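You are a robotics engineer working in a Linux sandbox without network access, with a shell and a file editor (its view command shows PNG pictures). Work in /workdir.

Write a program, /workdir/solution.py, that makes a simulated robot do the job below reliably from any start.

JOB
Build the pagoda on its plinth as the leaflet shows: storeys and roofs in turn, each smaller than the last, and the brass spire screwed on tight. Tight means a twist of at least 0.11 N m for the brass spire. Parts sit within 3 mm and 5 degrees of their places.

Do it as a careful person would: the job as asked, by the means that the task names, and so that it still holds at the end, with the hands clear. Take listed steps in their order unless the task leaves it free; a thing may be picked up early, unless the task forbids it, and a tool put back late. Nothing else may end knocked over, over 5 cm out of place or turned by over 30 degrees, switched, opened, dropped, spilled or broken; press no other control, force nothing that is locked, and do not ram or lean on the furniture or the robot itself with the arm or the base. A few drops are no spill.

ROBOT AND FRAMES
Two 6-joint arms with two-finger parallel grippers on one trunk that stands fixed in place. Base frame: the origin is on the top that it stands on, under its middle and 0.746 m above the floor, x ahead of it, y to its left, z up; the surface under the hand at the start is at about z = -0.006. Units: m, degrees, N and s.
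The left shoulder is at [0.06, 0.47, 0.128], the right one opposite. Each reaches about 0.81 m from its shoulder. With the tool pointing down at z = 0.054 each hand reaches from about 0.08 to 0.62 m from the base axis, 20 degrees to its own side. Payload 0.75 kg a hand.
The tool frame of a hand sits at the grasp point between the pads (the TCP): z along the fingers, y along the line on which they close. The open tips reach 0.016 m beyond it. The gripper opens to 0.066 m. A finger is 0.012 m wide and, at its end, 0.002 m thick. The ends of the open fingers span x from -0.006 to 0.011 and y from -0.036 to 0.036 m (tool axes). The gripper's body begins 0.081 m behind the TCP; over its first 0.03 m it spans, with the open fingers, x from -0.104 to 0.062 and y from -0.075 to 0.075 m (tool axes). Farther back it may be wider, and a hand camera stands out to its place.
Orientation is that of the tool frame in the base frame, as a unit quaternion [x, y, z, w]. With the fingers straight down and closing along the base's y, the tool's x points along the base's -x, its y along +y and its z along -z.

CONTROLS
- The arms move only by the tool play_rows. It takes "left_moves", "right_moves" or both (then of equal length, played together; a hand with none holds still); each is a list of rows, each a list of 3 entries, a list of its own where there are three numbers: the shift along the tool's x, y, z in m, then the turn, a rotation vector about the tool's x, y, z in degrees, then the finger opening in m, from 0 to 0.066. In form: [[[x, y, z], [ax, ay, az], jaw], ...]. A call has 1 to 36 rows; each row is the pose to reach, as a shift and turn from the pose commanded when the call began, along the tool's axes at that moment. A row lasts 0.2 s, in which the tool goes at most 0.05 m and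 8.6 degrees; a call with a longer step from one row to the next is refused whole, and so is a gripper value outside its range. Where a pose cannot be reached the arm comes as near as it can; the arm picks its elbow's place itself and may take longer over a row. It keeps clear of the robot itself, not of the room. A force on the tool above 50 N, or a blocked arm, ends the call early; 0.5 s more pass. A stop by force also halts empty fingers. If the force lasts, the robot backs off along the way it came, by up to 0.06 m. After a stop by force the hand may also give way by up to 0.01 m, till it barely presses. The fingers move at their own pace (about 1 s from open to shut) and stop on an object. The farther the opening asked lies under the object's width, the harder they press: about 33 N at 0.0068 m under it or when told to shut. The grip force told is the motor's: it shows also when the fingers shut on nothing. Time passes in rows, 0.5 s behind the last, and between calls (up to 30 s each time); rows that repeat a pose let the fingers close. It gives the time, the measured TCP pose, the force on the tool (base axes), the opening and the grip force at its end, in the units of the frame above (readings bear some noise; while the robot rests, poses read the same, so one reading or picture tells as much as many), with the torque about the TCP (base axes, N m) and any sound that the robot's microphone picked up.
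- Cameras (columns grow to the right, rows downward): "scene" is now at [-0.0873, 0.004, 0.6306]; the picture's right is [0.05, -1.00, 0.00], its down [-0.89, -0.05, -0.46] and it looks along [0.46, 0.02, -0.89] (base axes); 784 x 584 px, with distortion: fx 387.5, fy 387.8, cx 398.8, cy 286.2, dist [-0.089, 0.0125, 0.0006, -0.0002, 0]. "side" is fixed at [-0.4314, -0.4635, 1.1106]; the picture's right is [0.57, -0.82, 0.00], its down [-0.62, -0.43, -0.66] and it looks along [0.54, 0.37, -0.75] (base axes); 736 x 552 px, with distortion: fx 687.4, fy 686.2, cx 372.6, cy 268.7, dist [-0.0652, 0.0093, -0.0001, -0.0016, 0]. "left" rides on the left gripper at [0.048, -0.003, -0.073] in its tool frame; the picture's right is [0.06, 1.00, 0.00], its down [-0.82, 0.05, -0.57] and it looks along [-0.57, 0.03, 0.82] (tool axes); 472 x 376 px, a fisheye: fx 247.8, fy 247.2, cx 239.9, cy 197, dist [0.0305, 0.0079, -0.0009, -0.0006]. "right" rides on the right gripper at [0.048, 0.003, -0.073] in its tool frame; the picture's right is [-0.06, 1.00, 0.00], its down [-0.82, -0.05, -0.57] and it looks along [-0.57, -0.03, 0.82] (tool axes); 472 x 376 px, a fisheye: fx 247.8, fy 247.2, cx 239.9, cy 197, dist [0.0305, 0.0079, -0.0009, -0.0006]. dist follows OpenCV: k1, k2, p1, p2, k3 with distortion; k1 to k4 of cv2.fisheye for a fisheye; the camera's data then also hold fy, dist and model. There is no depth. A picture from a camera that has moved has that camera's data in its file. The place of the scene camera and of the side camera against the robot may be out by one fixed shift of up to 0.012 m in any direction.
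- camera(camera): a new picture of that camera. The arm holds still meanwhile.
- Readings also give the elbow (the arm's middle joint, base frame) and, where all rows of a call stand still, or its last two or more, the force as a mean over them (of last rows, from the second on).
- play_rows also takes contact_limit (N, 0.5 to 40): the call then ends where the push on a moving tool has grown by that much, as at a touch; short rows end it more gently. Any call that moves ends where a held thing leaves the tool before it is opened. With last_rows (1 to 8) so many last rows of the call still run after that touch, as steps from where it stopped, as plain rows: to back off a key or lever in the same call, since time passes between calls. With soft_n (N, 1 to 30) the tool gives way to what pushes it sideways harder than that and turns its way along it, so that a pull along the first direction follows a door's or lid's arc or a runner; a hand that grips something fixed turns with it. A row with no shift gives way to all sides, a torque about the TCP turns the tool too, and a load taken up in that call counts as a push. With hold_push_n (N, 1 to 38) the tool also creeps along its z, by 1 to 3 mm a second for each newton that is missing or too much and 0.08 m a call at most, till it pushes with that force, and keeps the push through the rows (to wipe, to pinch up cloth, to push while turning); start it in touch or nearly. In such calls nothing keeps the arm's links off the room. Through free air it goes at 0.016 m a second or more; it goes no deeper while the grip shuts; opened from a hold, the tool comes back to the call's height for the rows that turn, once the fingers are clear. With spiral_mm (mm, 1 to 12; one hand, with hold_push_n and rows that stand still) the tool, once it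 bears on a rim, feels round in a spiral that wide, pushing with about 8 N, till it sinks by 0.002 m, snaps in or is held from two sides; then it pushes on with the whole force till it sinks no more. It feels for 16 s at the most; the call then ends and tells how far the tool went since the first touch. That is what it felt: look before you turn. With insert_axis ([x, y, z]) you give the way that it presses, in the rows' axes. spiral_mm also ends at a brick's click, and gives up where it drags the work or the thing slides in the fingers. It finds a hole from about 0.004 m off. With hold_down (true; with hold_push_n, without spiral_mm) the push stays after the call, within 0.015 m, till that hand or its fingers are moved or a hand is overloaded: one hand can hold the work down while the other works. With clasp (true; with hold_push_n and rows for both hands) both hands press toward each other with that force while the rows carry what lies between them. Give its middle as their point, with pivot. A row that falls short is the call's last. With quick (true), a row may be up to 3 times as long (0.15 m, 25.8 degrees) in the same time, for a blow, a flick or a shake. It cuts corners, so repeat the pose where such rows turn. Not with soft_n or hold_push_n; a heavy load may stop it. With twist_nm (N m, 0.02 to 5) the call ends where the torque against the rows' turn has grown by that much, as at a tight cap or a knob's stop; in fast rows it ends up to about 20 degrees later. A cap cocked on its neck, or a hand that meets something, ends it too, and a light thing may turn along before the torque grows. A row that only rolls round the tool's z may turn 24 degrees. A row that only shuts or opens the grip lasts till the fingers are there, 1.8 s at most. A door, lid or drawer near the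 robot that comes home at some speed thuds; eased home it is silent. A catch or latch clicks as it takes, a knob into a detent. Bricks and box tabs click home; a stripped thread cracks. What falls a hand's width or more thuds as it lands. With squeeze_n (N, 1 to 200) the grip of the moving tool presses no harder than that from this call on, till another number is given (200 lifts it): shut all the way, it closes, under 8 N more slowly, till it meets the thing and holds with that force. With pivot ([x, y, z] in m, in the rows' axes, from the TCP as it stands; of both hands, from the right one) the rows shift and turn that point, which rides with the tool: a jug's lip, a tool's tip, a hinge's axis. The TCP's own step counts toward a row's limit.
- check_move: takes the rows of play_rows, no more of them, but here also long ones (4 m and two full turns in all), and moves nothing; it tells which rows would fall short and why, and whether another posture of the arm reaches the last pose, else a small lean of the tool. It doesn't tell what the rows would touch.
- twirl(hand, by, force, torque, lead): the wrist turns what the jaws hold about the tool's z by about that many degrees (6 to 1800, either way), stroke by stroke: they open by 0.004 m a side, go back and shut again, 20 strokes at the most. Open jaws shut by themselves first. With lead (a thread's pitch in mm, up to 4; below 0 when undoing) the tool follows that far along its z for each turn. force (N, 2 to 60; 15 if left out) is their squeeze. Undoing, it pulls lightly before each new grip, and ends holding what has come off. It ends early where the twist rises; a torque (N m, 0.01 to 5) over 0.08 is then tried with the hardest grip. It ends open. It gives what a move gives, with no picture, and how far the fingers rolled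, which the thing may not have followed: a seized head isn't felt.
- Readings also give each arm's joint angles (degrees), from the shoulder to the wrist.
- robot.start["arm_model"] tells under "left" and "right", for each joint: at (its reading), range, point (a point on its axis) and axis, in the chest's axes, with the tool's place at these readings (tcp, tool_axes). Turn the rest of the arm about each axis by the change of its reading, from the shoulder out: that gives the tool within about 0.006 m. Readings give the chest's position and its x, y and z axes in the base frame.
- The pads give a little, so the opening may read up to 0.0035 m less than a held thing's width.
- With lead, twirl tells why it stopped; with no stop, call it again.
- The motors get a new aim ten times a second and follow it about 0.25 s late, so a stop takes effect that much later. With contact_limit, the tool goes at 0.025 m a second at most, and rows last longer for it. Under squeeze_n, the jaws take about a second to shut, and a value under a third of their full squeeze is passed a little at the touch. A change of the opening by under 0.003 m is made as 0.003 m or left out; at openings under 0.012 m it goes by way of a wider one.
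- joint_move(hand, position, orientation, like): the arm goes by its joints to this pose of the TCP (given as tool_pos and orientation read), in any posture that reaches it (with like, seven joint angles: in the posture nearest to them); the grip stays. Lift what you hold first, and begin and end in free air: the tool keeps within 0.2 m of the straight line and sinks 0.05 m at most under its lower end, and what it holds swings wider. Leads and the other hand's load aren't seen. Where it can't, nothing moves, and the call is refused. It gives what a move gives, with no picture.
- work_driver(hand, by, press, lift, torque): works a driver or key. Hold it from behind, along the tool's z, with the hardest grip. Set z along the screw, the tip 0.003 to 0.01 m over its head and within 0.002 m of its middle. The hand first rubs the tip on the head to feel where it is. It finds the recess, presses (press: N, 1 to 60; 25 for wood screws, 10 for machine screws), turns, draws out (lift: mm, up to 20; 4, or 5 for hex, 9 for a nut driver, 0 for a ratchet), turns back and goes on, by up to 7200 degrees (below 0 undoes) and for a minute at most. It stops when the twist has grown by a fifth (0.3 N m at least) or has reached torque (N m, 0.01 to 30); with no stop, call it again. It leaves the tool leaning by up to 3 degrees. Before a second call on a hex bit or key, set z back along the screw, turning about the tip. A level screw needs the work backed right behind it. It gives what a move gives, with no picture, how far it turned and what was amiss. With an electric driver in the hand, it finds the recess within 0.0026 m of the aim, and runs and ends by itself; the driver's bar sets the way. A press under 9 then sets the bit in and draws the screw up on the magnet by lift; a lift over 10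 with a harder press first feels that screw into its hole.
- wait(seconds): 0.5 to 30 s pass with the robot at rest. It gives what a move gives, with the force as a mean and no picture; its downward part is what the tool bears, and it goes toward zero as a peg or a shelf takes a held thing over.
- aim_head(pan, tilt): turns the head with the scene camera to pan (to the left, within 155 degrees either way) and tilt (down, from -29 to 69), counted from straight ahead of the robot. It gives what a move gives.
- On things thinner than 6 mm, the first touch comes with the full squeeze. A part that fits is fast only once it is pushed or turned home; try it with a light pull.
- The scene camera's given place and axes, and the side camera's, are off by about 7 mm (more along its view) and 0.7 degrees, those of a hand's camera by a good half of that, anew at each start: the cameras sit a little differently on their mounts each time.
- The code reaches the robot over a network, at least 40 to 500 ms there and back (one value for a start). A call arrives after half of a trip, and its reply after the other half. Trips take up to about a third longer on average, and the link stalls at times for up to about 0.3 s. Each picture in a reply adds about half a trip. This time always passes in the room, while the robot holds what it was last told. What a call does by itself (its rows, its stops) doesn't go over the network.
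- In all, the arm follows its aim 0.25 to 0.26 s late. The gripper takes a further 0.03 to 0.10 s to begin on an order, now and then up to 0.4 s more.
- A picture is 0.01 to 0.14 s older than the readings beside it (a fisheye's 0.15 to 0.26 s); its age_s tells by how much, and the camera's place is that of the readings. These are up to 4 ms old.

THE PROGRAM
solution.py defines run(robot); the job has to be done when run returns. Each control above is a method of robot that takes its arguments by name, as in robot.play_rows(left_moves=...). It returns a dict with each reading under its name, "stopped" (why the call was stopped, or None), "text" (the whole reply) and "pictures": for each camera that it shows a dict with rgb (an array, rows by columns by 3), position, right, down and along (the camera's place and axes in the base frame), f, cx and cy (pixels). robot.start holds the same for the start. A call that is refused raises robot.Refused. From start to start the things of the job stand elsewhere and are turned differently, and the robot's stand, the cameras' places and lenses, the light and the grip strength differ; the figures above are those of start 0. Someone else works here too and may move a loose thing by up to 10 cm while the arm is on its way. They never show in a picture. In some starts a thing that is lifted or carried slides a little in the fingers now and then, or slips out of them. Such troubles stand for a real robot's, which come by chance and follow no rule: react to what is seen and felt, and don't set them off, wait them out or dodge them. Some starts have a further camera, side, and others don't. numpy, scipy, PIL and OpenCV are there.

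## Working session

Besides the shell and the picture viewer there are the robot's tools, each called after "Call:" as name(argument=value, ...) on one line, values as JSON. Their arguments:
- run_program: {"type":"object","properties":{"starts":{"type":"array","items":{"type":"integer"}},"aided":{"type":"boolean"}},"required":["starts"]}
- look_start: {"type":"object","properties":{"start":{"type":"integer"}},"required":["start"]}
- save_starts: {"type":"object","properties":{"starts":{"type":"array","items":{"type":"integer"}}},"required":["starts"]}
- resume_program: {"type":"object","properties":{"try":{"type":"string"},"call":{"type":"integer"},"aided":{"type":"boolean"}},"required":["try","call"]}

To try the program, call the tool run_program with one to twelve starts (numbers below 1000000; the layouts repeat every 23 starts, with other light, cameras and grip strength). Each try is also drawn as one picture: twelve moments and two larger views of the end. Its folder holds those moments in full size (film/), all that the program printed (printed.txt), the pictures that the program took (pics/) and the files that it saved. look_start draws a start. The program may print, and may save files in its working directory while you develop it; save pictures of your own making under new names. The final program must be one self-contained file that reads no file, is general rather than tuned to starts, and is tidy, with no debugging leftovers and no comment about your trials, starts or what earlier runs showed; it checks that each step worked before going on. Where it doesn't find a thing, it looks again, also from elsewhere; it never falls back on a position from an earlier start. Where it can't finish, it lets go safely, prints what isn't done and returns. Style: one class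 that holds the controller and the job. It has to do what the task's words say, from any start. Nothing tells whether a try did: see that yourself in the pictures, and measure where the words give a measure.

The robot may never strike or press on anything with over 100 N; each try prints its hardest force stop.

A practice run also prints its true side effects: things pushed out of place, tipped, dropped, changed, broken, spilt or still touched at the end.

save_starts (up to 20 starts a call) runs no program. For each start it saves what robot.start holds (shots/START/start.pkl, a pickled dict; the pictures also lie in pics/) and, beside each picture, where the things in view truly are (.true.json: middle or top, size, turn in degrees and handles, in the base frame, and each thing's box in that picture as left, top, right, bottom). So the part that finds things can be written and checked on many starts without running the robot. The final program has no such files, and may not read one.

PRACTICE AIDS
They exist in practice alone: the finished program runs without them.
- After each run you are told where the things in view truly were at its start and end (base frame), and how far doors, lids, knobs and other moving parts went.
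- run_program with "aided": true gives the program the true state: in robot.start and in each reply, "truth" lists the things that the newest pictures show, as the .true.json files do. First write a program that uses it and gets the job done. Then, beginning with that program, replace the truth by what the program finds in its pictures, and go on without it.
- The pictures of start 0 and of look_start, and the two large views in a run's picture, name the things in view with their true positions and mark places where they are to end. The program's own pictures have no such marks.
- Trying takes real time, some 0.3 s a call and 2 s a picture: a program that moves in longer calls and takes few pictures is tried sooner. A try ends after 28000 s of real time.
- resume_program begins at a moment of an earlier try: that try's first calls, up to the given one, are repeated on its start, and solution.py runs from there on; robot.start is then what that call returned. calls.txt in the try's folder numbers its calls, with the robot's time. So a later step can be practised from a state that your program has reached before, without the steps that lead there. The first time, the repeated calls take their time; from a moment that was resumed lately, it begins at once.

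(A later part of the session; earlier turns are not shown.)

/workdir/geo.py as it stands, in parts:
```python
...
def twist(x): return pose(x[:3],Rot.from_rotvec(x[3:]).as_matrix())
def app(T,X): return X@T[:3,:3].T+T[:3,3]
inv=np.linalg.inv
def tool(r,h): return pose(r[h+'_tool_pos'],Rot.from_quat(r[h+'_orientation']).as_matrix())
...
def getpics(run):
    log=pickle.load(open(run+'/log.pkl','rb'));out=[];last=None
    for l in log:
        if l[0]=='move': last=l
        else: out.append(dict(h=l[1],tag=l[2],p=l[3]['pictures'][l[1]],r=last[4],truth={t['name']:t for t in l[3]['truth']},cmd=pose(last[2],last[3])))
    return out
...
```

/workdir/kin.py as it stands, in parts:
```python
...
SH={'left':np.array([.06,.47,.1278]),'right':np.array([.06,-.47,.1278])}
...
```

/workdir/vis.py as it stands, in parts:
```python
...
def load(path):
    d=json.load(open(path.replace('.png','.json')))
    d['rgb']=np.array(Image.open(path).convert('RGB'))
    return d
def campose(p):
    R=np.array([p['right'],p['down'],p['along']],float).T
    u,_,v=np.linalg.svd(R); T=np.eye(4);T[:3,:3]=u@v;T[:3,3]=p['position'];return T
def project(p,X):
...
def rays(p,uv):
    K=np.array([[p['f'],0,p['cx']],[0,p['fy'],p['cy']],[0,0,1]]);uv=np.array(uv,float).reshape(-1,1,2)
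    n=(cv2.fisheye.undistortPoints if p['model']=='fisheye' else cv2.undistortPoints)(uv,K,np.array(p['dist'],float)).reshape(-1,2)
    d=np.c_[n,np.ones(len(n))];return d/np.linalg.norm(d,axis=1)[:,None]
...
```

```bash
cd /workdir; cat > fing.py <<'E'
from geo import *
from scipy.ndimage import map_coordinates, gaussian_filter
P=getpics('runs/006_start0')
obs=[];cams=[]
for s in range(23):
    d=pickle.load(open(f'shots/{s}/start.pkl','rb'))
    for h in ('left','right'):
        M=inv(tool(d,h))@campose(d['pictures'][h]); cams.append(M); obs.append((len(cams)-1,d['pictures'][h],0.066))
C=np.array(cams);print('given',C[0::2,:3,3].mean(0)*1e3,C[0::2,:3,3].std(0)*1e3,C[1::2,:3,3].mean(0)*1e3,C[1::2,:3,3].std(0)*1e3,np.degrees(C[0::2,:3,:3].std(0)).max())
print(set((o[1]['f'],o[1]['cx'],o[1]['cy']) for o in obs))
for x in P[44:52]: obs.append((0 if x['h']=='left' else 1,x['p'],x['r'][x['h']+'_finger_gap']))
M=cams[1];p=P[44]['p']
def line(a,b):
    d=rays(p,a)@M[:3,:3].T; e=rays(p,b)@M[:3,:3].T; n=np.cross(*e); o1=M[:3,3]+[0,.033,0]+[0,.0006,0];o2=M[:3,3]+[0,.01755,0]+[0,.0006,0]
    return [(o1+k*((o2-o1)@n)/(k@n))*[1,-1,1] for k in d]
segs=[[[9.55,.27,18.97],[-.67,.63,20.05]],[[-.67,.63,20.05],[-26.6,7.9,-48.7]],
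 np.array(line([(162,148),(50,193.5)],[(198,145),(95,188.5)]))*1e3,
 np.array(line([(77,249),(38,251)],[(132,251),(98,255)]))*1e3,
 np.array(line([(68,310),(32,273)],[(110,301),(92,277)]))*1e3]
segs=np.array(segs)/1e3;print(segs*1e3)
def samples(segs,gap):
    out=[];T=[];ids=[]
    for s in (-1,1):
        for k,(a,b) in enumerate(segs):
            t=np.linspace(.2,.8,3) if k==0 else np.linspace(.06,.92,14) if k<3 else np.linspace(.2,.8,6)
            X=(a+t[:,None]*(b-a)+[0,gap/2,0])*[1,s,1];out.append(X);T.append(np.tile((b-a)*[1,s,1],(len(t),1)));ids+= [(k,s)]*len(t)
    return np.vstack(out),np.vstack(T),np.array(ids)
SIGN=np.array([1,1,-1,1,-1])
def measure(p,M,gap,segs,R):
    X,T,ids=samples(segs,gap);Mi=inv(M)
    uv=project(p,app(Mi,X));t=project(p,app(Mi,X+T*.01))-uv;t/=np.linalg.norm(t,axis=1)[:,None]
    n=np.c_[t[:,1],-t[:,0]]*(SIGN[ids[:,0]]*-ids[:,1])[:,None]
    if 'g' not in p: p['g']=gaussian_filter(p['rgb'].astype(float).mean(2),.7)
    s=np.arange(-R,R+.01,.25)
    Q=uv[:,None]+s[:,None]*n[:,None]
    I=sum(map_coordinates(p['g'],[Q[...,1]+w*t[:,1:2],Q[...,0]+w*t[:,:1]],order=1,mode='nearest') for w in (-1,0,1))/3
    G=I[:,4:]-I[:,:-4];s=s[2:-2]
    k=np.argmax(G/(I[:,:-4]+20),1); w=np.maximum(G,0)**2*(np.abs(s-s[k][:,None])<2); off=(w*s).sum(1)/(w.sum(1)+1e-9)
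    ok=(G.max(1)>6)&(uv[:,0]>3)&(uv[:,0]<468)&(uv[:,1]<372)
    if gap<.045: ok&=~((ids[:,0]==2)&(np.arange(len(ok))%43>24))&(ids[:,0]<3)
    return uv+off[:,None]*n,n,ok
def res(p,M,gap,segs,m):
    X,_,_=samples(segs,gap);return ((project(p,app(inv(M),X))-m[0])*m[1]).sum(1)*m[2]
dx=np.zeros((46,6));ds=np.zeros(30)
sig=np.array([.0025]*3+[np.radians(.3)]*3)
for R in (18,12,6,3,2.5,2.5):
    S=segs+ds.reshape(5,2,3)
    ms=[measure(p,cams[c]@twist(dx[c]),g,S,R) for c,p,g in obs]
    for it in range(4):
        S=segs+ds.reshape(5,2,3);H=np.zeros((306,306));b=np.zeros(306);allr=[]
        for (c,p,g),m in zip(obs,ms):
            r=res(p,cams[c]@twist(dx[c]),g,S,m);J=np.zeros((len(r),306));allr.append(r[m[2]])
            for j in range(6): J[:,c*6+j]=(res(p,cams[c]@twist(dx[c]+np.eye(6)[j]*1e-6),g,S,m)-r)/1e-6
            for j in range(30): J[:,276+j]=(res(p,cams[c]@twist(dx[c]),g,S+np.eye(30)[j].reshape(5,2,3)*1e-6,m)-r)/1e-6
            sc=R/8;w=1/(1+(r/sc)**2)/max(sc,.4)**2;H+=J.T@(J*w[:,None]);b+=J.T@(w*r)
        pr=np.r_[np.tile(1/sig**2,46),np.ones(30)/(.004 if R<10 else .0003)**2];x=np.r_[dx.ravel(),ds]
        x-=np.linalg.solve(H+np.diag(pr),b+pr*x);dx=x[:276].reshape(46,6);ds=x[276:]
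    print(R,np.median(np.abs(np.concatenate(allr))),len(np.concatenate(allr)))
S=segs+ds.reshape(5,2,3);print((S*1e3).reshape(5,6));print(dx.mean(0)*[1e3,1e3,1e3,57,57,57],dx.std(0)*[1e3,1e3,1e3,57,57,57]);print(dx[:8]*[1e3,1e3,1e3,57,57,57])
print([round(float(np.median(np.abs(r))),2) for r in allr])
pickle.dump((S,[cams[c]@twist(dx[c]) for c in range(46)]),open('fing.pkl','wb'))
ims=[]
for k in (0,3,8,21,50,53):
    c,p,g=obs[k];im=cv2.resize((255*(p['rgb'][120:]/255.)**.6).astype(np.uint8),None,fx=1.6,fy=1.6)
    for u,v in project(p,app(inv(cams[c]@twist(dx[c])),samples(S,g)[0])): cv2.circle(im,(int(u*1.6+.8),int((v-120)*1.6+.8)),1,(0,255,0),-1)
    ims.append(im)
Image.fromarray(np.vstack([np.hstack(ims[i:i+2]) for i in (0,2,4)])).save('pics/a.jpg',quality=90)
E
time python3 fing.py
```

```text
given [ 48.912  -2.511 -73.139] [0.171 0.136 0.134] [ 47.716   1.963 -73.9  ] [0.175 0.149 0.13 ] 0.0627099523766369
{(247.8, 239.9, 197.0)}
[[[  9.55    0.27   18.97 ]
  [ -0.67    0.63   20.05 ]]

 [[ -0.67    0.63   20.05 ]
  [-26.6     7.9   -48.7  ]]

 [[  9.904  -1.432  17.274]
  [ 18.402  20.097 -26.211]]

 [[ 12.276   3.645 -41.334]
  [ 20.422   4.161 -49.953]]

 [[  2.728   6.67  -52.234]
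  [ 18.111   5.052 -53.603]]]
18 0.5936794296084051 3946
12 0.2506456054472648 4203
6 0.1295370895792856 4145
3 0.1114900131294212 4001
2.5 0.10019759773169745 4035
2.5 0.0892045830143724 3811
[[  9.662   0.031  16.91   -0.575  -0.057  16.831]
 [ -0.94    0.116  15.306 -23.736   6.426 -51.521]
 [  8.316   1.734  18.487  17.688  21.264 -27.406]
 [ 10.888   6.173 -42.687  18.801   7.307 -51.117]
 [  4.351   7.692 -54.717  19.599   7.997 -54.599]]
[ 0.022 -0.128  0.106  0.003  0.    -0.025] [2.35  2.722 3.706 0.222 0.21  0.262]
[[ 0.624  3.04   6.521  0.092  0.167 -0.195]
 [-0.678  1.702 -1.159 -0.018 -0.03   0.11 ]
 [-2.57  -2.094  2.657 -0.026 -0.262 -0.009]
 [ 2.167  3.288 -0.902 -0.279  0.244 -0.064]
 [-2.647 -2.108  5.884  0.093 -0.015 -0.084]
 [ 4.876 -1.396  0.168  0.425  0.262 -0.042]
 [-1.75   1.007  6.161 -0.148  0.26  -0.301]
 [ 1.226 -3.902  0.024  0.109  0.44   0.171]]
[0.09, 0.09, 0.09, 0.09, 0.1, 0.09, 0.09, 0.07, 0.07, 0.13, 0.12, 0.07, 0.09, 0.12, 0.1, 0.08, 0.06, 0.1, 0.09, 0.07, 0.1, 0.09, 0.07, 0.12, 0.09, 0.09, 0.11, 0.11, 0.1, 0.07, 0.09, 0.07, 0.07, 0.1, 0.1, 0.08, 0.09, 0.09, 0.07, 0.1, 0.11, 0.1, 0.07, 0.12, 0.09, 0.1, 0.07, 0.07, 0.1, 0.1, 0.1, 0.12, 0.16, 0.13]
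real	0m12.554s
user	0m23.806s
sys	0m0.283s
```

View /workdir/pics/a.jpg

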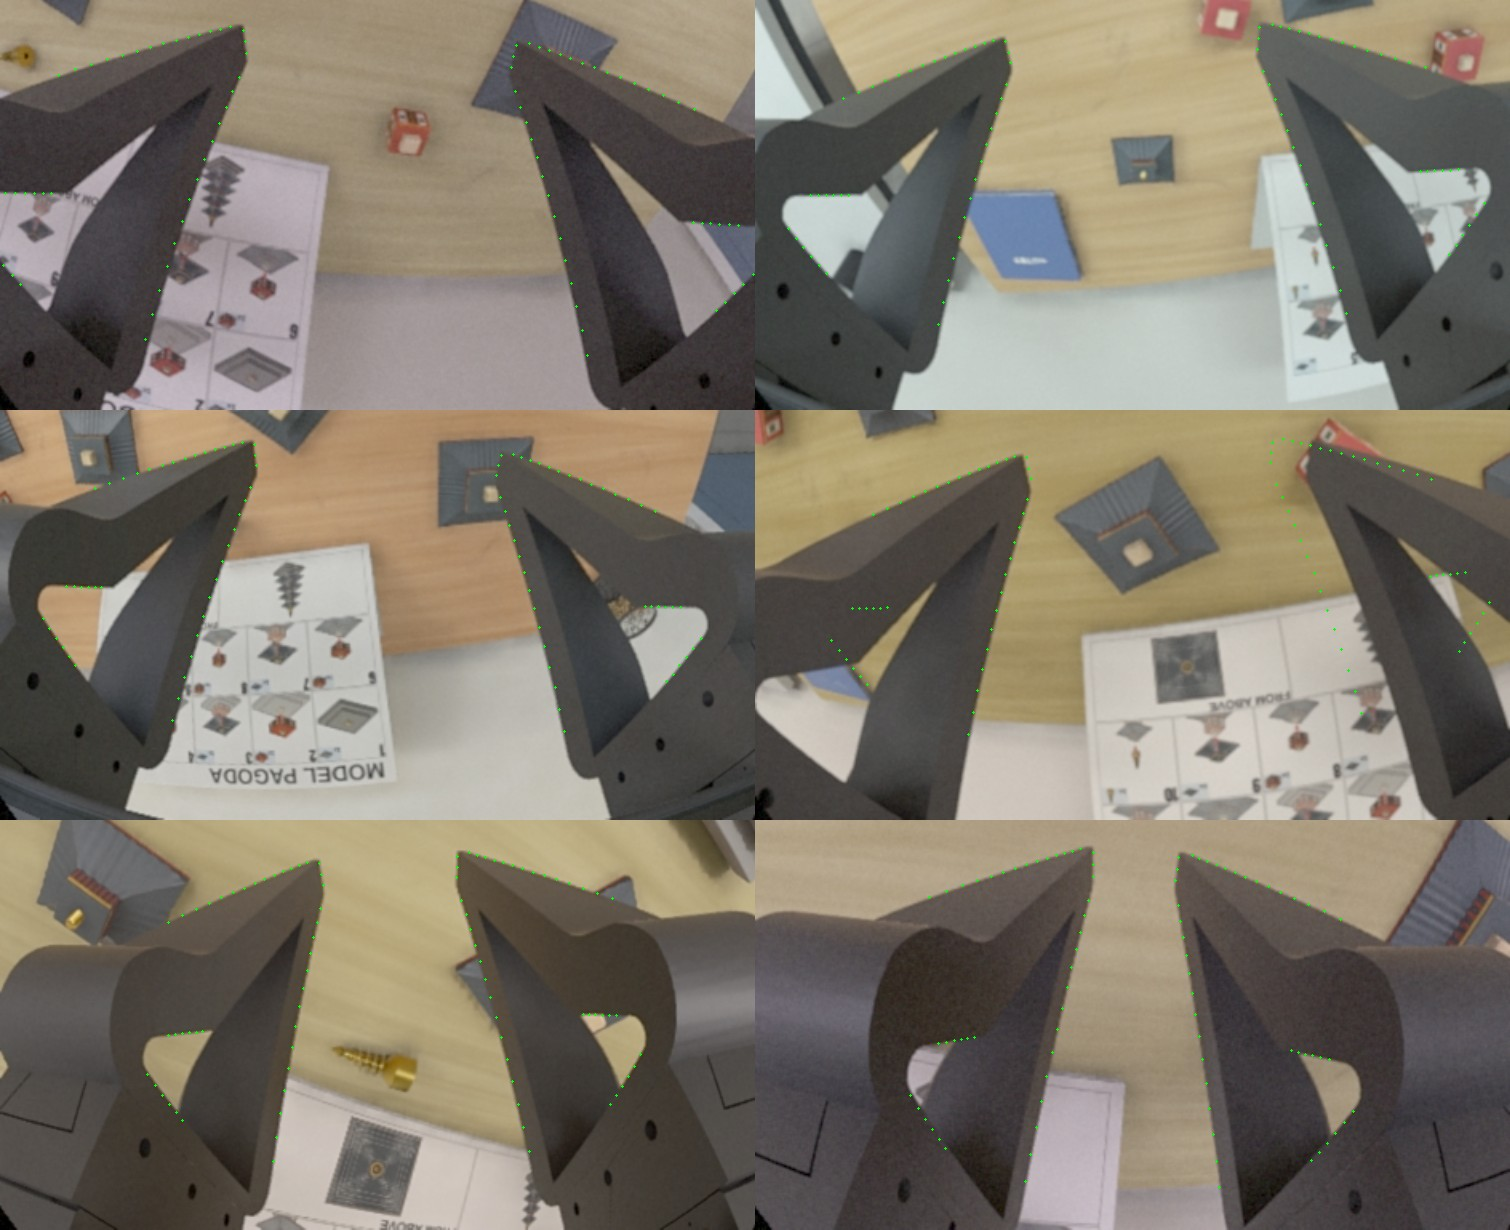

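```bash
mkdir -p /workdir/src; cd /workdir; cat > src/v0.py <<'E'
from types import SimpleNamespace
import cv2
import numpy as np
from scipy.spatial.transform import Rotation

TABLE, RED, WALL, SLATE, STONE, WOOD, BRASS, GOLD, FINGER, RAIL = range(10)
inv = np.linalg.inv

def pose(place=(0, 0, 0), axes=None):
    T = np.eye(4)
    T[:3, 3] = place
    if axes is not None:
        T[:3, :3] = axes
    return T

def twist(x):
    return pose(x[:3], cv2.Rodrigues(np.asarray(x[3:], float))[0])

def untwist(T):
    return np.r_[T[:3, 3], Rotation.from_matrix(T[:3, :3]).as_rotvec()]

def turn(axis, degrees):
    return twist(np.r_[0, 0, 0, np.radians(degrees) * np.eye(3)['xyz'.index(axis)]])

def carry(T, points):
    return np.asarray(points) @ T[:3, :3].T + T[:3, 3]

def unit(v):
    return v / (np.linalg.norm(v, axis=-1, keepdims=True) + 1e-12)

def lathe(sides, profile):
    r, z = np.array([(0, 0)] + [p[:2] for p in profile], float).T / 1000
    z[0] = z[1]
    stuff = [p[2] for p in profile]
    angle = 2 * np.pi * np.arange(sides) / sides
    out = np.c_[np.cos(angle), np.sin(angle), np.zeros(sides)]
    corner = (out + np.roll(out, -1, 0)) / (1 + np.cos(angle[1]))
    up = np.array([0, 0, 1.0])
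    rings = [a * corner + b * up for a, b in zip(r, z)]
    normals = [unit(dz * out - dr * up) for dr, dz in zip(np.diff(r), np.diff(z))]
    edges, planes, stuffs = [], [], []
    for i, n in enumerate(normals):
        if i:
            edges.append(np.stack([np.roll(rings[i], 1, 0), rings[i], normals[i - 1], n], 1))
        if z[i + 1] > z[i]:
            edges.append(np.stack([rings[i], rings[i + 1], n, np.roll(n, -1, 0)], 1))
            planes.append(np.vstack([np.c_[n, (n * rings[i]).sum(1)], np.r_[up, z[i + 1]], np.r_[-up, -z[i]]]))
            stuffs.append([stuff[i]] * sides + [stuff[i + 1], stuff[i - 1]])
    return SimpleNamespace(edges=np.vstack(edges), planes=np.array(planes), stuffs=np.array(stuffs), round=sides > 4)

def cast(bodies, directions):
    depth = np.full(len(directions), np.inf)
    stuff = np.full(len(directions), TABLE)
    owner = np.full(len(directions), -1)
    face = np.full(len(directions), -1)
    for k, (shape, T) in enumerate(bodies):
        normals = shape.planes[..., :3] @ T[:3, :3].T
        slope = (directions @ normals.reshape(-1, 3).T).reshape(len(directions), *normals.shape[:2])
        t = (shape.planes[..., 3] + normals @ T[:3, 3]) / np.where(np.abs(slope) < 1e-9, 1e-9, slope)
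        entry = np.where(slope <= -1e-9, t, -np.inf)
        near = entry.max(2)
        near[(near >= np.where(slope > -1e-9, t, np.inf).min(2)) | (near <= 0)] = np.inf
        rows = np.flatnonzero(near.min(1) < depth)
        solid = near[rows].argmin(1)
        side = entry[rows, solid].argmax(1)
        depth[rows], stuff[rows], owner[rows] = near[rows, solid], shape.stuffs[solid, side], k
        face[rows] = solid * 100 + side
    return depth, stuff, owner, face

def project(view, X):
    k = view.dist
    if view.fisheye:
        r = np.hypot(X[..., 0], X[..., 1]) + 1e-12
        t = np.minimum(np.arctan2(r, X[..., 2]), 1.6)
        s = t * np.polyval([k[3], k[2], k[1], k[0], 1], t * t) / r
        x, y = X[..., 0] * s, X[..., 1] * s
    else:
        z = np.maximum(X[..., 2], 1e-3)
        a, b = X[..., 0] / z, X[..., 1] / z
        r2 = np.minimum(a * a + b * b, 3)
        s = np.polyval([k[4], k[1], k[0], 1], r2)
        x = a * s + 2 * k[2] * a * b + k[3] * (r2 + 2 * a * a)
        y = b * s + k[2] * (r2 + 2 * b * b) + 2 * k[3] * a * b
    return np.stack([x, y], -1) * view.focal + view.centre

def rays(view, pixels):
    flat = ((np.asarray(pixels, float) - view.centre) / view.focal).reshape(-1, 1, 2)
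    undistort = cv2.fisheye.undistortPoints if view.fisheye else cv2.undistortPoints
    flat = undistort(flat, np.eye(3), view.dist).reshape(-1, 2)
    return unit(np.c_[flat, np.ones(len(flat))])

def make_view(picture):
    axes = np.array([picture[k] for k in ('right', 'down', 'along')], float).T
    rgb = np.asarray(picture['rgb'], np.float32)
    return SimpleNamespace(
        rgb=rgb, smooth=cv2.GaussianBlur(rgb, (0, 0), 0.7), size=np.array(rgb.shape[1::-1]),
        pose=pose(picture['position'], Rotation.from_matrix(axes).as_matrix()),
        focal=np.array([picture['f'], picture.get('fy', picture['f'])]), centre=np.array([picture['cx'], picture['cy']]),
        dist=np.array(picture['dist'], float), fisheye=picture['model'] == 'fisheye')

def sample(image, pixels):
    flat = pixels.reshape(len(pixels), -1, 2).astype(np.float32)
    return cv2.remap(image, flat, None, cv2.INTER_LINEAR, borderMode=cv2.BORDER_REPLICATE).reshape(pixels.shape[:-1] + image.shape[2:])

def inside(view, pixels, margin=3):
    ok = ((pixels > margin) & (pixels < view.size - 1 - margin)).all(-1)
    return ok & (np.linalg.norm(pixels - view.centre, axis=-1) < 268) if view.fisheye else ok

def outline(view, shape, T, others=(), spacing=3):
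    a, b, n1, n2 = shape.edges.transpose(1, 0, 2)
    sight = inv(T)[:3, 3] - a
    front1, front2 = (n1 * sight).sum(1) > 0, (n2 * sight).sum(1) > 0
    length = np.linalg.norm(project(view, carry(T, a)) - project(view, carry(T, b)), axis=1)
    count = np.clip(np.round(length / spacing), 1, 30).astype(int) * ((front1 != front2) if shape.round else (front1 | front2))
    edge = np.repeat(np.arange(len(a)), count)
    share = (np.arange(len(edge)) - np.repeat(np.cumsum(count) - count, count) + 0.5) / count[edge]
    points = a[edge] + share[:, None] * (b - a)[edge]
    X = carry(T, points)
    pixels = project(view, X)
    along = unit(project(view, carry(T, points + 1e-4 * unit(b - a)[edge])) - pixels)
    across = along[:, ::-1] * (1, -1)
    keep = inside(view, pixels)
    return SimpleNamespace(edge=edge[keep], share=share[keep], points=points[keep], pixels=pixels[keep], across=across[keep], X=X[keep])
E
cat > geo2.py <<'E'
exec(open('src/v0.py').read())
import pickle,sys
from PIL import Image
from geo import getpics
np.set_printoptions(suppress=True,linewidth=200,precision=2)
G=dict(peg=8,pegh=10,cham=2,chamh=2,eave=3,slope=19,d0=28,d1=24,d2=20,d3=15,gold0=3,gold1=1,stud=3,studh=9,step=50,steph=18,foot=1,
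       S=30,Rf=28,Pl=31,e0=0,p0=0,s0=0)
def peg(g,z,s): return [(g['peg'],z,s),(g['peg'],z+g['pegh']-g['chamh'],WOOD),(g['peg']-g['cham'],z+g['pegh'],WOOD),(0,z+g['pegh'],WOOD)]
def shapes(g):
    o={}
    o['pagoda plinth']=lathe(4,[(65+g['p0'],g['foot'],STONE),(65+g['p0'],g['steph'],STONE),(g['step'],g['steph'],STONE),(g['step'],41-g['pegh'],STONE)]+peg(g,41-g['pegh'],STONE))
    for k,n in enumerate(['largest','second largest','second smallest','smallest']):
        w=29-4*k+g['s0'];z=40-g['pegh']
        o[n+' pagoda storey']=lathe(4,[(w,0,RED),(w,z,WALL)]+peg(g,z,RED))
        w=60-7.5*k+g['e0'];d=g['d%d'%k];z=g['Rf']
        o[n+' pagoda roof']=lathe(4,[(w,0,SLATE),(w,g['eave'],SLATE),(d,g['slope'],SLATE),(d,z-g['gold0'],RAIL),(d,z-g['gold1'],GOLD),(d,z,SLATE)]+(peg(g,z,SLATE) if k<3 else [(g['stud'],z,SLATE),(g['stud'],z+g['studh'],BRASS),(0,z+g['studh'],BRASS)]))
    return o
def vis_outline(v,sh,T,mask):
    o=outline(v,sh,T)
    d=np.linalg.norm(o.X,axis=1)
    dep=cast([(sh,T)],unit(o.X))[0]
    A=cast([(sh,T)],rays(v,o.pixels+o.across*.8));B=cast([(sh,T)],rays(v,o.pixels-o.across*.8))
    ok=(dep>d-.0006)&(sample(mask,o.pixels[:,None])[:,0]<.01)
    o.sa,o.sb=A[1],B[1];o.fa,o.fb=A[3],B[3]
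    for k in vars(o): setattr(o,k,getattr(o,k)[ok])
    return o
def fmask(v,M):
    m=np.zeros(v.rgb.shape[:2],np.float32)
    for s in (-1,1):
        P=np.array([[11,0,18],[-2,-1,18],[-26,6,-52],[-26,30,-60],[40,30,-60],[25,22,-35],[19,21,-27],[10,3,18]])/1e3+[0,.033,0]
        cv2.fillConvexPoly(m,cv2.convexHull(project(v,carry(inv(M),P*[1,s,1])).astype(np.int32)),1)
    return cv2.dilate(m,np.ones((5,5)))
def draw(v,os,scale=2):
    im=cv2.resize((255*(v.rgb[:260]/255.)**.7).astype(np.uint8),None,fx=scale,fy=scale,interpolation=cv2.INTER_CUBIC)
    for o in os:
        for u,w in o.pixels: cv2.circle(im,(int(round((u+.5)*scale-.5)),int(round((w+.5)*scale-.5))),0,(0,255,0),-1)
    return im
def measure(v,o,R):
    s=np.arange(-R-1,R+1.01,.5);t=o.across[:,::-1]*(1,-1)
    I=sum(sample(v.smooth,o.pixels[:,None]+s[:,None]*o.across[:,None]+w*t[:,None]) for w in (-1.5,0,1.5))/3
    Gd=np.linalg.norm(I[:,2:]-I[:,:-2],axis=2);s=s[1:-1]
    f=np.log(I+8);L=f.mean(2);U=f[...,0]-f[...,1];W=f[...,0]-f[...,2]
    F=np.stack([L*.6,U*1.5,W],2);dF=F[:,2:]-F[:,:-2]
    C={TABLE:(140,120,70),RED:(160,45,30),WALL:(90,35,22),SLATE:(48,50,55),STONE:(115,108,108),WOOD:(180,145,110),BRASS:(140,100,20),GOLD:(120,85,35),RAIL:(50,30,30),FINGER:(30,30,30)}
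    c=np.log(np.array([C[k] for k in range(10)])+8.);c=np.c_[c.mean(1)*.6,(c[:,0]-c[:,1])*1.5,c[:,0]-c[:,2]]
    D=unit(c[o.sa]-c[o.sb]);same=o.sa==o.sb
    g=np.where(same[:,None],np.abs(dF[...,0]),(dF*D[:,None]).sum(2))
    sc=np.where((Gd[:,1:-1]>=Gd[:,2:])&(Gd[:,1:-1]>Gd[:,:-2]),np.clip(g[:,1:-1],0,.15),0)*np.exp(-.5*(s[1:-1]/(R*.7))**2)
    k=sc.argmax(1)+1;i=np.arange(len(k));a,b,cc=Gd[i,k-1],Gd[i,k],Gd[i,k+1]
    off=s[k]+.25*(a-cc)/np.minimum(a-2*b+cc,-1e-6)
    return o.pixels+np.clip(off,-R,R)[:,None]*o.across,np.clip(sc.max(1)/.05,0,1)**2*np.where(same,.3*((o.sa==STONE)&(o.fa!=o.fb)),1)
def fit(v,sh,T,mask,Rs):
    for R in Rs:
        o=vis_outline(v,sh,T,mask);tg,w=measure(v,o,R)
        for it in range(4):
            f=lambda T:((project(v,carry(T,o.points))-tg)*o.across).sum(1)
            r=f(T);J=np.array([(f(T@twist(e*1e-6))-r)/1e-6 for e in np.eye(6)]).T
            ww=w/(1+(r/(R/4))**2)/(R/4)**2
            T=T@twist(-np.linalg.solve(J.T@(J*ww[:,None])+np.diag([1/.002**2]*3+[1/.01**2]*3),J.T@(ww*r)))
    return T,(w*(np.abs(r)<1)).sum()/max(1,(w>0).sum())*(w>0.5).sum(),o,tg,w
if __name__=='__main__':
    S,cams=pickle.load(open('fing.pkl','rb'))
    P=getpics('runs/006_start0');SH=shapes(G);out=[];ims=[]
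    for x in P[:44]:
        if 'spire' in x['tag']: continue
        v=make_view(x['p']);t=x['truth'][x['tag']];M=cams[x['h']=='right'];mask=fmask(v,M)
        W=pose([*t['centre'][:2],t['foot_top_z'][0]])@turn('z',t['yaw'])
        from geo import tool
        T0=inv(tool(x['r'],x['h'])@M)@W
        best=None
        for a in (-4,-2,0,2,4):
            for b in (-3,0,3):
                try:r=fit(v,SH[x['tag']],turn('x',a)@turn('y',b)@T0,mask,(8,5,3,2))
                except Exception as e: continue
                if best is None or r[1]>best[1]: best=r
        T=best[0];out.append((x,v,mask,T,W));print(x['tag'],round(best[1]),untwist(inv(tool(x['r'],x['h']))@W@inv(T)@inv(M))*[1e3,1e3,1e3,57.3,57.3,57.3])
        ims.append(draw(v,[best[2]],1.1))
    pickle.dump(out,open('fits.pkl','wb'))
    ims=ims[::2][:18]
    Image.fromarray(np.vstack([np.hstack(ims[i:i+3]) for i in range(0,18,3)])).save('pics/a.jpg',quality=90)
E
export OPENBLAS_NUM_THREADS=1; time python3 geo2.py
```

```text
largest pagoda roof 189 [-0.16  0.64 -0.33 -3.13  2.7   2.76]
largest pagoda roof 156 [-0.49 -7.83  4.82  0.92  3.67  4.38]
largest pagoda roof 80 [ 1.28 -4.49 -2.46  3.26  3.85  4.09]
largest pagoda roof 208 [-2.49 -0.67  0.18 -3.25  1.42  3.77]
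smallest pagoda storey 180 [-1.07  1.76 -1.55 -3.76  3.04  1.03]
smallest pagoda storey 139 [-1.43 -4.82  4.23  0.81  5.48  3.32]
smallest pagoda storey 66 [-1.47 -8.55 -1.93 -0.02  6.22  2.13]
smallest pagoda storey 126 [-7.84 -2.83 -3.07 -1.22  3.7   4.87]
smallest pagoda storey 181 [-4.02 -0.04 -0.54 -4.55  1.54  2.16]
second largest pagoda storey 193 [ 2.82  5.57 -1.97 -1.61  3.49  3.08]
second largest pagoda storey 196 [ 0.39 -4.91  2.69  2.    5.    3.79]
second largest pagoda storey 131 [-1.88 -6.68  1.35  2.67  5.37  3.25]
second largest pagoda storey 168 [-2.62 -0.32  0.35 -1.13  4.17  4.35]
second largest pagoda storey 189 [-2.21  4.82 -1.06 -1.96  3.01  3.48]
second smallest pagoda roof 204 [ 4.22  4.97  0.93 -0.97  4.65  2.7 ]
second smallest pagoda roof 148 [ 3.82 -4.17  4.61  1.99  1.96  3.  ]
second smallest pagoda roof 110 [ 1.97 -5.95  5.87  2.8   2.41  2.5 ]
second smallest pagoda roof 169 [ 0.88 -1.59  0.55 -0.45  4.16  3.68]
second smallest pagoda roof 315 [ 0.14  4.79  1.38 -3.05  3.26  3.28]
pagoda plinth 74 [-0.2  11.43 -0.76 -1.99 -1.12  1.63]
pagoda plinth 57 [ 4.82 11.59 -4.14 -2.86 -1.87  2.21]
pagoda plinth 73 [ 9.81 12.52 -5.67 -2.28 -0.56  1.93]
pagoda plinth 72 [-3.74  9.41 -2.79  0.72 -4.52  2.2 ]
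pagoda plinth 82 [-6.91  8.62 -1.43 -0.33 -2.67  1.63]
second largest pagoda roof 262 [ 1.32  7.69  0.5  -2.45 -1.51  1.6 ]
second largest pagoda roof 287 [ 3.74  8.26 -3.84 -2.06  0.41  1.83]
second largest pagoda roof 145 [ 5.67  8.94 -7.01 -2.07  1.91  1.56]
second largest pagoda roof 124 [-6.69  5.67 -1.67 -0.97 -1.26  1.76]
second largest pagoda roof 232 [-4.73  6.4  -0.96 -0.65 -1.64  1.86]
smallest pagoda roof 207 [ 2.61  3.72  0.42 -2.9  -1.25  1.71]
smallest pagoda roof 97 [ 7.76  3.78 -3.09 -2.45  2.54  1.97]
smallest pagoda roof 92 [ 9.52  5.27 -1.69 -0.57 -0.04  0.94]
smallest pagoda roof 114 [ 2.32  8.68 -7.64 -0.22 -2.72  0.54]
smallest pagoda roof 259 [-0.27  4.47 -1.05 -1.83 -2.81  2.01]
second smallest pagoda storey 165 [-3.35  9.51 -2.81 -0.64  3.61  1.89]
second smallest pagoda storey 54 [ 5.68  7.67 -4.73 -1.04  4.07  1.97]
second smallest pagoda storey 101 [ 1.65  6.42 -4.05 -6.25  6.08  0.16]
second smallest pagoda storey 163 [-7.82  0.64 -4.15  1.19  0.78  1.61]
second smallest pagoda storey 181 [-6.9   5.69 -2.38 -0.05 -1.33  1.39]
real	0m12.955s
user	0m12.050s
sys	0m0.779s
```

View /workdir/pics/a.jpg

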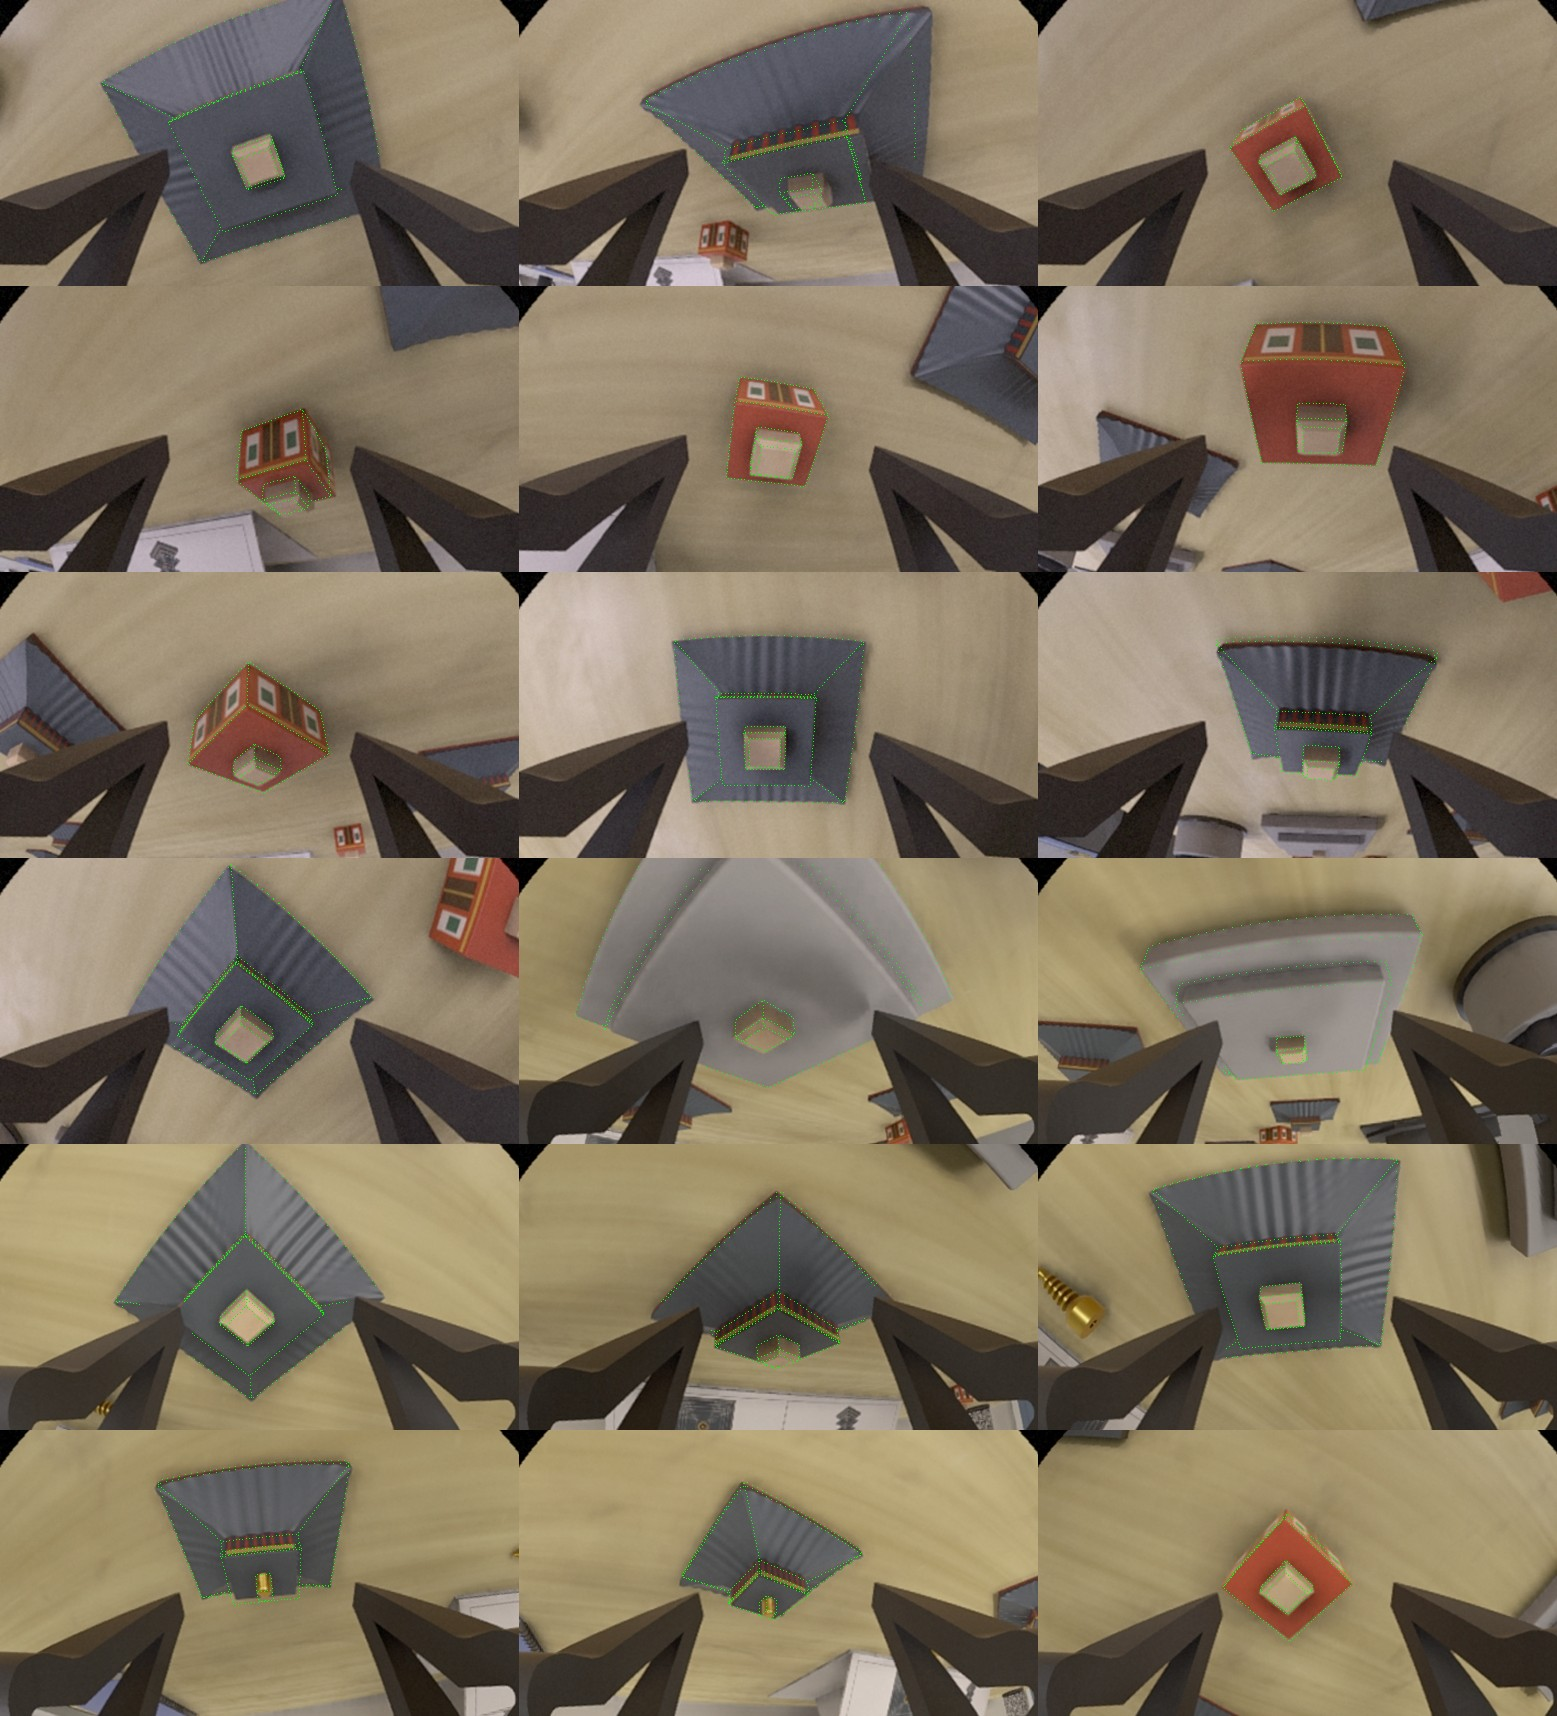

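```bash
cd /workdir; cat > geo3.py <<'E'
from geo2 import *
from geo import tool
out=pickle.load(open('fits.pkl','rb'));S,cams=pickle.load(open('fing.pkl','rb'))
keys=[k for k in G if k not in('S','Pl')];g=dict(G);Ts=[o[3] for o in out]
for rnd,R in enumerate((4,4,3,3,2.5,2,2,2,1.5,1.5)):
    SH=shapes(g);dS=[shapes({**g,k:g[k]+.01}) for k in keys]
    H=np.eye(len(keys))/1.0;b=np.zeros(len(keys));st=[];al=[]
    for i,(x,v,mask,_,W) in enumerate(out):
        n=x['tag']
        c=[fit(v,SH[n],Ts[i],mask,(R,R))]
        if rnd in(2,4,6): c+=[fit(v,SH[n],Ts[i]@twist(np.random.randn(6)*[.002,.002,.002,.03,.03,.02]),mask,(8,5,3,R,R)) for _ in range(6)]
        T,q,o,tg,w=max(c,key=lambda c:c[1]);Ts[i]=T
        def f(T,sh):
            e=sh.edges[o.edge];return ((project(v,carry(T,e[:,0]+o.share[:,None]*(e[:,1]-e[:,0])))-tg)*o.across).sum(1)
        r=f(T,SH[n]);J=np.array([(f(T@twist(e*1e-6),SH[n])-r)/1e-6 for e in np.eye(6)]).T
        K=np.array([(f(T,d[n])-r)/.01 for d in dS]).T
        ww=w/(1+(r/(R/3))**2)
        A=np.linalg.solve(J.T@(J*ww[:,None]),J.T@(K*ww[:,None]));K=K-J@A
        H+=K.T@(K*ww[:,None]);b+=K.T@(ww*r);al.append(np.median(np.abs(r[w>.5])))
    for k in ('e0','p0','s0'): j=keys.index(k);H[j,j]+=1e3;b[j]+=1e3*g[k]
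    d=-np.linalg.solve(H,b)*1.3
    for k,x in zip(keys,d): g[k]+=x
    print(R,np.mean(al).round(3),{k:round(float(g[k]),2) for k in keys}) if rnd%3==0 else 0
print(dict(zip(keys,np.sqrt(np.diag(inv(H))).round(2).tolist())))
ims=[];SH=shapes(g)
for i,(x,v,mask,_,W) in enumerate(out):
    M=cams[x['h']=='right'];T=Ts[i]
    print(x['tag'][:22].ljust(22),round(al[i],2),untwist(inv(tool(x['r'],x['h']))@W@inv(T)@inv(M))*[1e3,1e3,1e3,57.3,57.3,57.3],x['r'][x['h']+'_joint angles'])
    if i in (2,7,11,16,21,26,31,33,36):
        o=vis_outline(v,SH[x['tag']],T,mask);im=draw(v,[o],3.2);c=(o.pixels.mean(0)*3.2).astype(int);im=np.pad(im,((300,300),(300,300),(0,0)))
        ims.append(im[c[1]+100:c[1]+500,c[0]+40:c[0]+560])
Image.fromarray(np.vstack([np.hstack(ims[i:i+3]) for i in range(0,9,3)])).save('pics/a.jpg',quality=92)
pickle.dump((g,Ts),open('geo.pkl','wb'))
E
export OPENBLAS_NUM_THREADS=1; time python3 geo3.py
```

```text
4 0.426 {'peg': 7.89, 'pegh': 10.8, 'cham': 2.05, 'chamh': 2.22, 'eave': 3.58, 'slope': 15.82, 'd0': 27.75, 'd1': 23.81, 'd2': 20.0, 'd3': 14.46, 'gold0': 3.63, 'gold1': 1.18, 'stud': 2.59, 'studh': 8.26, 'step': 49.38, 'steph': 17.71, 'foot': 2.11, 'Rf': 26.53, 'e0': 0.02, 'p0': 0.0, 's0': -0.03}
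3 0.273 {'peg': 7.92, 'pegh': 10.83, 'cham': 1.87, 'chamh': 2.4, 'eave': 0.43, 'slope': 11.29, 'd0': 27.62, 'd1': 23.72, 'd2': 19.89, 'd3': 13.67, 'gold0': 3.94, 'gold1': 1.58, 'stud': 2.38, 'studh': 8.66, 'step': 47.86, 'steph': 17.71, 'foot': 3.8, 'Rf': 23.36, 'e0': 0.01, 'p0': 0.01, 's0': -0.02}
2 0.248 {'peg': 7.94, 'pegh': 10.93, 'cham': 1.84, 'chamh': 2.58, 'eave': 0.05, 'slope': 11.15, 'd0': 27.63, 'd1': 23.73, 'd2': 19.85, 'd3': 13.67, 'gold0': 3.92, 'gold1': 1.58, 'stud': 2.3, 'studh': 8.79, 'step': 47.56, 'steph': 17.87, 'foot': 3.97, 'Rf': 23.21, 'e0': 0.01, 'p0': 0.01, 's0': -0.02}
1.5 0.224 {'peg': 7.97, 'pegh': 11.0, 'cham': 1.89, 'chamh': 2.79, 'eave': 0.03, 'slope': 11.17, 'd0': 27.68, 'd1': 23.75, 'd2': 19.85, 'd3': 13.67, 'gold0': 3.93, 'gold1': 1.6, 'stud': 2.23, 'studh': 8.89, 'step': 47.57, 'steph': 17.81, 'foot': 3.97, 'Rf': 23.25, 'e0': 0.01, 'p0': 0.0, 's0': -0.02}
{'peg': 0.02, 'pegh': 0.1, 'cham': 0.11, 'chamh': 0.15, 'eave': 0.1, 'slope': 0.11, 'd0': 0.06, 'd1': 0.05, 'd2': 0.04, 'd3': 0.06, 'gold0': 0.08, 'gold1': 0.08, 'stud': 0.09, 'studh': 0.26, 'step': 0.08, 'steph': 0.18, 'foot': 0.29, 'Rf': 0.11, 'e0': 0.03, 'p0': 0.03, 's0': 0.03}
largest pagoda roof    0.29 [-0.47  0.94  2.5  -2.9   2.89  2.77] [5.8, 19.0, 0.0, 98.0, 0.1, 63.7, -30.3]
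largest pagoda roof    0.23 [ 2.   -7.71  7.88  0.86  2.91  4.31] [-2.7, 9.2, 0.0, 120.0, 34.8, 33.1, -65.3]
largest pagoda roof    0.18 [ 2.12 -9.54  8.02  1.83  2.47  4.25] [-9.4, 3.8, 0.0, 129.3, 49.8, 32.3, -85.3]
largest pagoda roof    0.18 [-1.19 -0.84  3.47 -3.36  0.81  3.82] [6.4, 13.2, 0.0, 108.2, -2.4, 50.0, 11.7]
smallest pagoda storey 0.19 [-1.1   1.76 -0.45 -3.79  2.98  1.04] [20.3, 37.0, 0.0, 67.9, 0.1, 75.9, -21.0]
smallest pagoda storey 0.19 [-1.   -4.74  5.47  0.72  4.88  3.34] [15.9, 23.3, 0.0, 99.3, 22.5, 34.0, -41.3]
smallest pagoda storey 0.29 [-2.88 -7.97  3.99  1.64  5.75  3.37] [12.4, 16.5, 0.0, 111.9, 37.6, 26.9, -59.0]
smallest pagoda storey 0.31 [-7.   -2.85 -1.44 -1.26  2.75  5.06] [27.2, 15.9, 0.0, 109.7, -25.8, 31.0, 45.9]
smallest pagoda storey 0.2 [-3.88 -0.08  0.78 -4.7   1.21  2.03] [22.1, 30.2, 0.0, 81.3, -4.2, 60.6, 22.6]
second largest pagoda  0.25 [ 2.87  5.55 -0.82 -1.63  3.36  3.11] [32.2, -1.6, 0.0, 126.2, 0.1, 55.7, -40.6]
second largest pagoda  0.2 [ 0.92 -4.86  3.95  2.06  4.63  3.79] [16.6, -8.5, 0.0, 141.4, 41.7, 38.5, -87.9]
second largest pagoda  0.23 [-1.21 -6.66  2.41  2.67  4.94  3.21] [3.7, -11.6, 0.0, 146.8, 49.9, 44.1, -106.1]
second largest pagoda  0.27 [-2.02 -0.44  1.6  -1.41  3.71  4.97] [31.6, -24.2, 0.0, 154.7, 1.6, 20.3, -2.6]
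second largest pagoda  0.16 [-1.56  4.09  0.66 -3.31  1.65  3.42] [31.9, -6.9, 0.0, 134.3, 0.3, 43.7, -1.1]
second smallest pagoda 0.25 [ 5.13  5.1   4.45 -0.91  3.83  2.77] [57.5, 1.1, 0.0, 123.3, -0.1, 56.1, -50.2]
second smallest pagoda 0.21 [ 6.36 -4.17  6.71  1.98  3.19  2.93] [40.7, -3.8, 0.0, 136.2, 40.7, 44.2, -96.4]
second smallest pagoda 0.24 [ 6.03 -5.9   7.08  2.85  2.47  2.6 ] [28.6, -5.2, 0.0, 140.0, 47.0, 49.8, -111.9]
second smallest pagoda 0.28 [ 4.53 -0.85  7.06 -0.14  1.92  4.31] [48.7, -20.2, 0.0, 151.9, 25.1, 22.8, -40.3]
second smallest pagoda 0.18 [ 1.6   5.29  5.12 -2.58  2.33  3.23] [55.9, -4.8, 0.0, 131.9, 2.8, 44.5, -13.7]
pagoda plinth          0.21 [ 0.15 11.43 -0.41 -1.98 -1.4   1.61] [76.9, 26.4, 0.0, 85.9, 0.1, 68.6, 40.8]
pagoda plinth          0.18 [ 4.39 12.09 -2.72 -2.28 -0.18  1.82] [86.5, 18.1, 0.0, 107.2, -35.0, 42.2, 74.4]
pagoda plinth          0.1 [ 7.08 12.38 -3.31 -2.15  0.72  1.76] [95.9, 11.1, 0.0, 117.1, -45.4, 44.0, 91.1]
pagoda plinth          0.2 [-7.08  8.28 -1.68 -0.09 -2.67  2.01] [78.0, 2.2, 0.0, 127.0, -2.2, 22.3, 3.8]
pagoda plinth          0.2 [-6.92  8.73 -1.15 -0.22 -2.57  1.67] [77.6, 20.2, 0.0, 97.6, -0.5, 53.8, 1.8]
second largest pagoda  0.29 [ 1.24  7.79  3.39 -2.38 -1.47  1.6 ] [56.6, 38.2, 0.0, 65.9, 0.0, 76.6, 43.3]
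second largest pagoda  0.14 [ 6.16  8.38  0.56 -2.08 -0.01  1.82] [64.7, 28.5, 0.0, 90.5, -31.6, 48.3, 70.3]
second largest pagoda  0.1 [ 8.79  9.08 -0.25 -2.2   0.24  1.73] [70.9, 24.1, 0.0, 99.5, -41.7, 46.5, 84.2]
second largest pagoda  0.19 [-2.51  6.17  0.85 -0.67 -2.61  1.97] [58.0, 16.7, 0.0, 109.3, -5.4, 26.3, 9.2]
second largest pagoda  0.18 [-3.42  6.34  2.83 -0.86 -2.61  1.85] [56.9, 31.2, 0.0, 79.6, -0.6, 60.7, 3.8]
smallest pagoda roof   0.23 [ 2.16  2.81  3.24 -3.62 -0.95  1.65] [28.8, 8.0, 0.0, 113.7, 0.1, 58.7, 51.7]
smallest pagoda roof   0.24 [10.41  3.84 -0.58 -2.46  1.17  1.98] [43.1, 3.5, 0.0, 127.5, -40.0, 44.9, 94.3]
smallest pagoda roof   0.3 [12.54  3.98 -1.23 -1.49  1.45  1.74] [51.3, 2.5, 0.0, 131.3, -47.4, 47.8, 107.5]
smallest pagoda roof   0.24 [ 2.03  7.84 -0.47 -1.62 -1.97  2.16] [35.6, -9.0, 0.0, 142.1, -25.5, 21.4, 40.1]
smallest pagoda roof   0.3 [-0.63  5.46  1.88 -0.87 -2.23  1.88] [30.3, 2.6, 0.0, 122.6, -3.1, 46.3, 14.8]
second smallest pagoda 0.38 [-3.43  9.63 -1.7  -0.48  3.66  1.83] [53.1, -8.5, 0.0, 133.9, 0.0, 54.8, 28.5]
second smallest pagoda 0.29 [ 3.53 10.73 -3.46 -2.74  1.61  1.64] [68.4, -19.6, 0.0, 151.4, -39.2, 32.9, 74.2]
second smallest pagoda 0.25 [ 5.03 10.34 -4.34 -2.53  3.11  1.65] [74.7, -21.7, 0.0, 155.3, -51.1, 34.1, 90.1]
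second smallest pagoda 0.18 [-7.23  0.75 -2.66  1.41  0.16  1.66] [45.6, -26.2, 0.0, 156.7, 24.8, 24.0, -40.0]
second smallest pagoda 0.21 [-6.72  5.65 -1.15 -0.06 -1.59  1.44] [51.3, -14.5, 0.0, 141.5, 3.2, 44.3, -15.4]
real	0m22.747s
user	0m22.000s
sys	0m0.727s
```

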